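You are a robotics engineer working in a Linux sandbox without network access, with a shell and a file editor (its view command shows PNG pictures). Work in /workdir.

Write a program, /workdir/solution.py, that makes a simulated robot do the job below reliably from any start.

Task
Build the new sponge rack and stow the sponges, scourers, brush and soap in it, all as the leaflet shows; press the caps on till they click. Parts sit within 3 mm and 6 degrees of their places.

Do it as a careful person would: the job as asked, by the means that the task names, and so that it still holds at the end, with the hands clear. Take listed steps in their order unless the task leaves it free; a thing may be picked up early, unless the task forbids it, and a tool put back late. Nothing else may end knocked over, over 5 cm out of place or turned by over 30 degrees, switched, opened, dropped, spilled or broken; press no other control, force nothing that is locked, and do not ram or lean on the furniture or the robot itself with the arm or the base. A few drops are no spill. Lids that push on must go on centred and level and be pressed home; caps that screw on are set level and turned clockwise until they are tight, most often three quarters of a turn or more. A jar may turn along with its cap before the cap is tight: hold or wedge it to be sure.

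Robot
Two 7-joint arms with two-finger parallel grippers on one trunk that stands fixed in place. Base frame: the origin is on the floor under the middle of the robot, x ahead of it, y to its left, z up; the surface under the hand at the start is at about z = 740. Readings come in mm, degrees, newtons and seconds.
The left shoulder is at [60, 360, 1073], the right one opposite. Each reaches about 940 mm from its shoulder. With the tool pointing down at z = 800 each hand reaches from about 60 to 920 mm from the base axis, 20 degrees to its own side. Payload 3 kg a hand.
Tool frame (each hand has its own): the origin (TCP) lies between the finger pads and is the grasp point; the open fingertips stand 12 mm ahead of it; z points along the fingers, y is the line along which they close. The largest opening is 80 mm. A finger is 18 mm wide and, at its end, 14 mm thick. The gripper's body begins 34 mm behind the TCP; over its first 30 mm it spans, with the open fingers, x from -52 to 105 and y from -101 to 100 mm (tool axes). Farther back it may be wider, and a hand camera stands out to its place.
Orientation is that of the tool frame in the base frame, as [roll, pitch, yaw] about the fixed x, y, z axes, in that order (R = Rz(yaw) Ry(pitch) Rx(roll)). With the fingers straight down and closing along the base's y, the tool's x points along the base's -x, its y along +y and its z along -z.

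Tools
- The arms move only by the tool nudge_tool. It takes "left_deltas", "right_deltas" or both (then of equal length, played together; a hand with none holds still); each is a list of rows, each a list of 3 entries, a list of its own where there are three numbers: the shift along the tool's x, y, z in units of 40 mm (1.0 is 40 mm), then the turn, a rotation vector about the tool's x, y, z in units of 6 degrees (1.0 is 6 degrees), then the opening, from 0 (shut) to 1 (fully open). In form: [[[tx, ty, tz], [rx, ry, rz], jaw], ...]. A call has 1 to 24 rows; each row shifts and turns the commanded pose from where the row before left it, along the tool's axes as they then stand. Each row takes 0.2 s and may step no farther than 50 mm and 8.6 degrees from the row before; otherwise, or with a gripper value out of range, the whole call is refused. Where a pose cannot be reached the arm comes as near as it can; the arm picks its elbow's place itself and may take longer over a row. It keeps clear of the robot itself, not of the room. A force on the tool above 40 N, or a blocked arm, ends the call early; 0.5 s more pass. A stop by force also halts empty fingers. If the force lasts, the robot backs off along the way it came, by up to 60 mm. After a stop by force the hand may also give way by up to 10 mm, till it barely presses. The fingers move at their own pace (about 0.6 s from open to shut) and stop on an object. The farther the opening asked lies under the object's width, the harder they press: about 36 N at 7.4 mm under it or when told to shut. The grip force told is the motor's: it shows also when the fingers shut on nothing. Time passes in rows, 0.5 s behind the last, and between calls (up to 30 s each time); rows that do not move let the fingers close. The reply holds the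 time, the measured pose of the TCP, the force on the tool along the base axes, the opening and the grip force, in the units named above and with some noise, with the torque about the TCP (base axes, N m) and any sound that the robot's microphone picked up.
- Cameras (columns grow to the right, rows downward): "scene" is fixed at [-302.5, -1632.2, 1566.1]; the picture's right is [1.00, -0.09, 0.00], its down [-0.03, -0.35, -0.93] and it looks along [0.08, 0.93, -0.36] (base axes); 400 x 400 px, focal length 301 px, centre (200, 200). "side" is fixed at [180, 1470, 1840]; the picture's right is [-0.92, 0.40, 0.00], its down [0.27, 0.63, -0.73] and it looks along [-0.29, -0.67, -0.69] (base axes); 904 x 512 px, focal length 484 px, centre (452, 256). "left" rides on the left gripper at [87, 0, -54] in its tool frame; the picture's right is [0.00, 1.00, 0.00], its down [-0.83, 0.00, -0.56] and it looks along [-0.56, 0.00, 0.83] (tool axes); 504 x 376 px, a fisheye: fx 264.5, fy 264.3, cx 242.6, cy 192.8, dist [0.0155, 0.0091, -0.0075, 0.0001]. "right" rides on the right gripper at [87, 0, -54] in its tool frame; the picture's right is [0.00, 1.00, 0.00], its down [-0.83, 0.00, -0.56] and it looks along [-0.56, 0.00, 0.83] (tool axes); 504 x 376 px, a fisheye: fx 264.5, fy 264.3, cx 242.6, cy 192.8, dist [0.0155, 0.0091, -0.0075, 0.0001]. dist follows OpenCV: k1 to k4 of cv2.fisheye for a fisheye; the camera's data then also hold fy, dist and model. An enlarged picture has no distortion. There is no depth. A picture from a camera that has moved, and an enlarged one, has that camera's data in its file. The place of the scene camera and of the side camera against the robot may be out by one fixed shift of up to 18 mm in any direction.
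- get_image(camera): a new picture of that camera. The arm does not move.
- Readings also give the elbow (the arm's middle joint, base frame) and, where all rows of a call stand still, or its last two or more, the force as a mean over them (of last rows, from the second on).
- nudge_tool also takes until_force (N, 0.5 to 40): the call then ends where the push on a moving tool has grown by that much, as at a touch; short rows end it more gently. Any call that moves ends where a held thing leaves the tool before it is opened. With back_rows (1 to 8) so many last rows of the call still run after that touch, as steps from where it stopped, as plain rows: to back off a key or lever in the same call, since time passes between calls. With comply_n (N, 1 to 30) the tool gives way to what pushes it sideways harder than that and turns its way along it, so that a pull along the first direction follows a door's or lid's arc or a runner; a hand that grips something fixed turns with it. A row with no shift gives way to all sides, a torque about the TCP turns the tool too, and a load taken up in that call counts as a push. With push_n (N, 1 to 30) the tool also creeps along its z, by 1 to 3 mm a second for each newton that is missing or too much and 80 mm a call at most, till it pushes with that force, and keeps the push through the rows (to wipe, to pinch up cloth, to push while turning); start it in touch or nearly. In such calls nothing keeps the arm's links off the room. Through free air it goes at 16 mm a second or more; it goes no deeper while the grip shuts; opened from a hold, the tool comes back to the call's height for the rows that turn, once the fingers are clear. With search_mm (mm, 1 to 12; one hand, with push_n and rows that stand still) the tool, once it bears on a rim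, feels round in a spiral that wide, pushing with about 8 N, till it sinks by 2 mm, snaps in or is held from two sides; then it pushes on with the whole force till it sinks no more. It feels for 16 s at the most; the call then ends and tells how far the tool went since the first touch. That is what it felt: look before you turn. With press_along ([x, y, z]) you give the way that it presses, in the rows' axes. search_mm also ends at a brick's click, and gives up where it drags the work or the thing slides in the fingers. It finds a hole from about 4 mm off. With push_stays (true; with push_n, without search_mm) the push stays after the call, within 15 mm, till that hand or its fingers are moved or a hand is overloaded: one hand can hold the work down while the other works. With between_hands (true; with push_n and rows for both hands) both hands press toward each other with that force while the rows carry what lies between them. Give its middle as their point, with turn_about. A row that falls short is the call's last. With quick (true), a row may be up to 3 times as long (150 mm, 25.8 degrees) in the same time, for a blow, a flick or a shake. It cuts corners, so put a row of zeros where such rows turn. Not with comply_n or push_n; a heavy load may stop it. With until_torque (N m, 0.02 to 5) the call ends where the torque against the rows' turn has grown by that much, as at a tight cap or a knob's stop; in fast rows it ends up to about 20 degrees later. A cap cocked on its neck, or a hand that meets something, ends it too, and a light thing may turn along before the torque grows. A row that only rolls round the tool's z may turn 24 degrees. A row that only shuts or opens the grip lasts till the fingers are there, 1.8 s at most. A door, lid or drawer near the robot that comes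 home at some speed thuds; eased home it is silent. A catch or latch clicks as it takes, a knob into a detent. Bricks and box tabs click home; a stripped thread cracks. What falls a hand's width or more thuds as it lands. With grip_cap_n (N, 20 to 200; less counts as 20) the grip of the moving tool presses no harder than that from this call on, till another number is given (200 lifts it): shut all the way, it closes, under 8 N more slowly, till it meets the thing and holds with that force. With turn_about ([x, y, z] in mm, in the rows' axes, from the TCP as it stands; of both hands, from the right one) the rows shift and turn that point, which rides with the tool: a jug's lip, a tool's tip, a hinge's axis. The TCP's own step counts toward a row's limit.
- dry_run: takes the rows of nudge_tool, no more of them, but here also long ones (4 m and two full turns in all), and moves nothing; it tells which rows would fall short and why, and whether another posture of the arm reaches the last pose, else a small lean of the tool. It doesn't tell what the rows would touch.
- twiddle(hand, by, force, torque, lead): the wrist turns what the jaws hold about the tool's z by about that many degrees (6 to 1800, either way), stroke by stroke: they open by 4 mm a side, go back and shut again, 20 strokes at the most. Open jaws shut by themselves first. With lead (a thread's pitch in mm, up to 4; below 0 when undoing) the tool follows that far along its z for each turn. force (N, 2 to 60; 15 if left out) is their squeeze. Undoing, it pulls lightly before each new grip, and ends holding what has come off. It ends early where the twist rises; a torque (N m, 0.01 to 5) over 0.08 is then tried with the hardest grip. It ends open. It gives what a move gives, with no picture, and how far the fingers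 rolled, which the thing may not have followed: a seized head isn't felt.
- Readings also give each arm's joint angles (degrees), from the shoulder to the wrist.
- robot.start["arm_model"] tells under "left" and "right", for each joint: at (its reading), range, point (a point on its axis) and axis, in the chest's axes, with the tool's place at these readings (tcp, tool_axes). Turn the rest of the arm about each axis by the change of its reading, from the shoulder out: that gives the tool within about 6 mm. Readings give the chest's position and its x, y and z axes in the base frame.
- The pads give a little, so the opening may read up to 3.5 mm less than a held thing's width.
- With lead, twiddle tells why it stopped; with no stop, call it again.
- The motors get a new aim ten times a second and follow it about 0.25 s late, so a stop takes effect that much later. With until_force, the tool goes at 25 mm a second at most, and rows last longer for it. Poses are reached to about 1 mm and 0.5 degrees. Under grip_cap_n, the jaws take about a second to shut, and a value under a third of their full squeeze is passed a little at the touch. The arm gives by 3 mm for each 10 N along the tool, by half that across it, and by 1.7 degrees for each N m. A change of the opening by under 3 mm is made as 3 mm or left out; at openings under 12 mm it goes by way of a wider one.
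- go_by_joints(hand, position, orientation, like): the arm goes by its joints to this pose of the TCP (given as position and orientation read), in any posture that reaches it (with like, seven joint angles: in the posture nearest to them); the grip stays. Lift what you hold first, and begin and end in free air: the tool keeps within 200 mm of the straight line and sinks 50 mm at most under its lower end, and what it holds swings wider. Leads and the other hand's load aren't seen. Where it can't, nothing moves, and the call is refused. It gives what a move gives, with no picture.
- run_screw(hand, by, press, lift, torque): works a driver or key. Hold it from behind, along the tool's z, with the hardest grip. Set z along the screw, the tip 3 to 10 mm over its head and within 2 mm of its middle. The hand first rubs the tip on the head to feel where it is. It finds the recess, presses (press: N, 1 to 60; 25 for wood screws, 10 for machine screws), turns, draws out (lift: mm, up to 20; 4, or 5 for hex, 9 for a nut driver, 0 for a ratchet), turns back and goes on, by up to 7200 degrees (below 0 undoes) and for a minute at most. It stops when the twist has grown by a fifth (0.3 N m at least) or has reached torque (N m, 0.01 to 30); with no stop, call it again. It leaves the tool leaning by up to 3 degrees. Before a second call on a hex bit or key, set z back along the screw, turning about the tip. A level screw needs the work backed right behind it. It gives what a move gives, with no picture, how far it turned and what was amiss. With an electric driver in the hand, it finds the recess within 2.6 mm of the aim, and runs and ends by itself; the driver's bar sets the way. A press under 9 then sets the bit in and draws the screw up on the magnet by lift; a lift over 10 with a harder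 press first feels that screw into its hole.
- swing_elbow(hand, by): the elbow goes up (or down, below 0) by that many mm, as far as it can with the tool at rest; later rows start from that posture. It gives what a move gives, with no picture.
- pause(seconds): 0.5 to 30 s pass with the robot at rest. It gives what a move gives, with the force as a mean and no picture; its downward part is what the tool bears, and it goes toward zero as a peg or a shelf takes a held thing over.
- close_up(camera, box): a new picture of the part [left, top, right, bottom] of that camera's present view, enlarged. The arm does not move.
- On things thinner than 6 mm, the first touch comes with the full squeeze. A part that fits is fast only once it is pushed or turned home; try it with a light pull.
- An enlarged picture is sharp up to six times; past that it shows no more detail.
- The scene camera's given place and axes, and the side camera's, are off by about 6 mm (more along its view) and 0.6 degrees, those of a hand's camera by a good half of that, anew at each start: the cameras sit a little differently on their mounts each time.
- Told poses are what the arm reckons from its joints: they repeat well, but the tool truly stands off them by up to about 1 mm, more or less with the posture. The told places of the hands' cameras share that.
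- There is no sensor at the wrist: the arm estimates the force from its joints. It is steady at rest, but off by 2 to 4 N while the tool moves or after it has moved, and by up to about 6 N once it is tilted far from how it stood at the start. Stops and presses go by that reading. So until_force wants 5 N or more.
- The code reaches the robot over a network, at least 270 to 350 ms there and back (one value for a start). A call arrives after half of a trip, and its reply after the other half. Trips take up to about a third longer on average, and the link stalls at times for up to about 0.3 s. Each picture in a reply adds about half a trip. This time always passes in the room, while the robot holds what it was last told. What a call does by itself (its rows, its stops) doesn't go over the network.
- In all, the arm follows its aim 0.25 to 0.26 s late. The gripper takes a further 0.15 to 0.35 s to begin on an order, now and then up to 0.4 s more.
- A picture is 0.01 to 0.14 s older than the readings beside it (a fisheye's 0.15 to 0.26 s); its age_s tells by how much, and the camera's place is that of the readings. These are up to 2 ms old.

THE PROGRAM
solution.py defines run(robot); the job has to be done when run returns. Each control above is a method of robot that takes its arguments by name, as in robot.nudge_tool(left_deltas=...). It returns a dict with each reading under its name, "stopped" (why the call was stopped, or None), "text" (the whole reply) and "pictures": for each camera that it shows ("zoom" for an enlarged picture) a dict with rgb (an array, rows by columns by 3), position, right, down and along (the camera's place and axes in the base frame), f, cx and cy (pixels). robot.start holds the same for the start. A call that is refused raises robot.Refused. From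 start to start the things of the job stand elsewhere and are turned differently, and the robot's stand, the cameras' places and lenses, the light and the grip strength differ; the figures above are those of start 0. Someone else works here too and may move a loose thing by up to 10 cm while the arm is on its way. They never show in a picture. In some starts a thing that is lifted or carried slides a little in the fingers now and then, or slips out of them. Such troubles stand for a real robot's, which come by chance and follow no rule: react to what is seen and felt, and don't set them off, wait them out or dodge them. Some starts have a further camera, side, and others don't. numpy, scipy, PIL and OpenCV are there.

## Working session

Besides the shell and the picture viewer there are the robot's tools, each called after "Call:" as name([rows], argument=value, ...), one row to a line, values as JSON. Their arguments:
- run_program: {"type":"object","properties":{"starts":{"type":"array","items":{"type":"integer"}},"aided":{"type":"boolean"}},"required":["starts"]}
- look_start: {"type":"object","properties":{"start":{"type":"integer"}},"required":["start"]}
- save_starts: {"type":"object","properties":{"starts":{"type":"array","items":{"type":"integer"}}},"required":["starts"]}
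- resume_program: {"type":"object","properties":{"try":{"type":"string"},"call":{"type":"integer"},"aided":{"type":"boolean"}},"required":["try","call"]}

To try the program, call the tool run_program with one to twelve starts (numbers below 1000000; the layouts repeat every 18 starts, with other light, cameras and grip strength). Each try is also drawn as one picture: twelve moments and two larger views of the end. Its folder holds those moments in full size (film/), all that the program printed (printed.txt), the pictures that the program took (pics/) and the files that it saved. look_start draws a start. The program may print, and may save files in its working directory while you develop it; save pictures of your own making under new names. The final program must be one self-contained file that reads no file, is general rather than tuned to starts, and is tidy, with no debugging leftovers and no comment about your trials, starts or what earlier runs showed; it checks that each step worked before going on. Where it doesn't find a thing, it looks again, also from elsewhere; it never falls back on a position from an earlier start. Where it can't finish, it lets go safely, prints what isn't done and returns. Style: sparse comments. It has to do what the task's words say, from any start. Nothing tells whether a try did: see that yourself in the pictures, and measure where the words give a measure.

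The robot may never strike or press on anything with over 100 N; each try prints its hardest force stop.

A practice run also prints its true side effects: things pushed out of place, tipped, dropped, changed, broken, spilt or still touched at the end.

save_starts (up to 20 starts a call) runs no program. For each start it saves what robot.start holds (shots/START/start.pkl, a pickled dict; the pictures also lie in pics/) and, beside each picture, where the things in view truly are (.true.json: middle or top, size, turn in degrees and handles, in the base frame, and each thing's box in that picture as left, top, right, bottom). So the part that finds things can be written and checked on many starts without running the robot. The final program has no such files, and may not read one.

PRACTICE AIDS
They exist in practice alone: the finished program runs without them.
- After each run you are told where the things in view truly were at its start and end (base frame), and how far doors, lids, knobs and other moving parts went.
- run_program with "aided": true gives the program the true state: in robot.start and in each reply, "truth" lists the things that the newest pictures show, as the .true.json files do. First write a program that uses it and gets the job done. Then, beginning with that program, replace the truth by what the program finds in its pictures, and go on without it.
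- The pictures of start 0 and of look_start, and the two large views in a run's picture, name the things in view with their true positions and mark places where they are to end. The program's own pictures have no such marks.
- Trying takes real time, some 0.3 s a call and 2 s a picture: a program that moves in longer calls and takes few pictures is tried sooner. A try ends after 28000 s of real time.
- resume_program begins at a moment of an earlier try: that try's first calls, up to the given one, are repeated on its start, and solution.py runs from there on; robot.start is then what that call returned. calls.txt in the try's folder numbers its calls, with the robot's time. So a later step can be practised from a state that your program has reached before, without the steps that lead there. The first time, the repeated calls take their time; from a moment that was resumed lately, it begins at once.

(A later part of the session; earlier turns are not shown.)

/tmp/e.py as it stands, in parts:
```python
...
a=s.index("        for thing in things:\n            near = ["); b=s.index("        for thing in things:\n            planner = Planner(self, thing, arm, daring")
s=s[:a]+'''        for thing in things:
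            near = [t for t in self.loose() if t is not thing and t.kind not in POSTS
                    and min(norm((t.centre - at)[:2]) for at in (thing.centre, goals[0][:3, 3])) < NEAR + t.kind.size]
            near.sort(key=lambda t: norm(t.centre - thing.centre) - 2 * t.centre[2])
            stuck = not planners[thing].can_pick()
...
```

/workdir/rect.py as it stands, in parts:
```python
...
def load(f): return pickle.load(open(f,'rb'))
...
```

```bash
cd /workdir && cat > caps036.py <<'E'
import json,glob,os,cv2,numpy as np
P={132:[(520,243),(525,-23)],133:[(574,285),(574,16)],134:[(525,334),(526,66)],135:[(511,348),(513,79)],136:[(515,380),(508,113)],137:[(607,342),(631,75)],138:[(506,437),(506,168)],139:[(627,246),(632,-22)]}
ims=[]
for s,ps in P.items():
    d='runs/036_start%d'%s
    fs=sorted(glob.glob(d+'/pics/*_zoom.json'),key=lambda f:-int(os.path.basename(f).split('_')[0]))
    for p in ps:
        for f in fs:
            j=json.load(open(f)); R=np.array([j['right'],j['down'],j['along']]); c=R@(np.array([*p,912.])-j['position'])
            if c[2]<30: continue
            F=j.get('f') or j.get('fx') or j.get('focal_px'); u=j['cx']+F*c[0]/c[2]; v=j['cy']+F*c[1]/c[2]; r=F*16/c[2]
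            if r<u<2*j['cx']-r and r<v<2*j['cy']-r:
                i=cv2.imread(f[:-5]+'.png'); k=150/(2.2*r)
                o=cv2.warpAffine(i,np.array([[k,0,150-k*u],[0,k,150-k*v]]),(300,300),flags=cv2.INTER_CUBIC)
                o=np.clip(255*(o/220.)**.8,0,255).astype(np.uint8)
                cv2.putText(o,'%d:%s'%(s,os.path.basename(f).split('_')[0]),(3,14),0,.5,(0,255,255)); ims.append(o); break
        else: ims.append(np.zeros((300,300,3),np.uint8))
cv2.imwrite('v/a.png',np.vstack([np.hstack(ims[i:i+4]) for i in range(0,16,4)]))
E
python caps036.py
```

```text
(no output)
```

View /workdir/v/a.png

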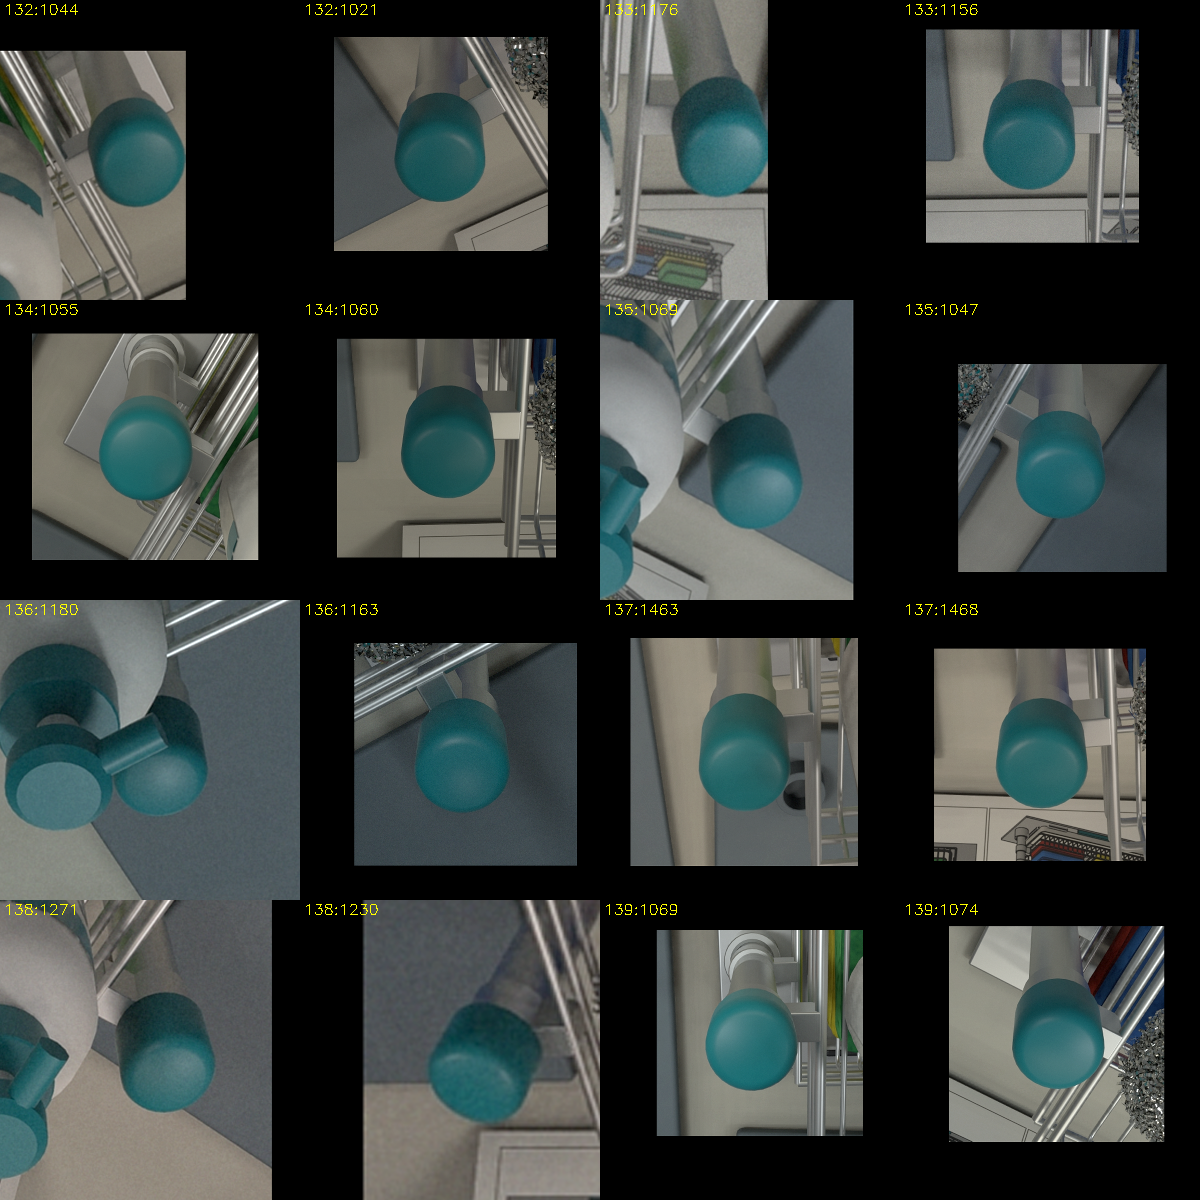

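```bash
cd /workdir && md5sum solution.py runs/035_start124/solution.py runs/036_start139/solution.py && python -m py_compile solution.py && grep -E "^(import|from) " solution.py && grep -n "#" solution.py | head -20; grep -n "print(" solution.py
```

```text
fce16a9a03edee7df095f5866591fe2f  solution.py
fce16a9a03edee7df095f5866591fe2f  runs/035_start124/solution.py
fce16a9a03edee7df095f5866591fe2f  runs/036_start139/solution.py
import copy
import itertools
from contextlib import suppress
from dataclasses import dataclass, field
import cv2
import numpy as np
from scipy import ndimage
from scipy.spatial import ConvexHull, cKDTree
from scipy.spatial.transform import Rotation
15:TALLEST = MAT + 105     # no loose thing stands higher
28:# ---------------------------------------------------------------- poses (4 x 4, mm, degrees)
116:# ---------------------------------------------------------------- pictures and edge fitting
431:# ---------------------------------------------------------------- searching the worktop
515:# ---------------------------------------------------------------- the parts (origin: middle of the underside)
542:    period: int = 180           # degrees of turn after which it looks the same; 0 if it is round
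543:    holds: tuple = ()           # (point between the pads, the hand's heading or None for any, width)
544:    ends: tuple = ()            # further holds for when it lies on its side
545:    soft: bool = False          # it gives in the grip
546:    rolls: bool = False         # it may lie on its side
547:    falls: bool = False         # after a fall it may lie on its side
548:    ball: bool = False          # its outline hardly tells how it is turned
549:    airy: bool = False          # one can see through it
550:    good: float = 0.3           # the share of its edges that agree where it truly is
551:    rough: float = 0.5          # how well its outline is known
552:    spacing: float = 4.1        # of the points that stand for it when clearances are reckoned
553:    sketch: Shape = None        # as much of its shape as it takes to search for it
692:# ---------------------------------------------------------------- the arms
826:        done = np.argmin([np.dot(gap(self.pose, row), (1, 4)) for row in rows]) + 1    # a light squeeze was taken for none
971:# ---------------------------------------------------------------- what lies where
2002:                print(f'{trouble}; looking again')
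2019:        print('Not done: ' + '; '.join(filter(None, faults)) if any(faults) else 'The rack is built and filled.')
2037:                print(f'{trouble}; trying again')
2052:            print(f'Cannot go on: {reason}')
```

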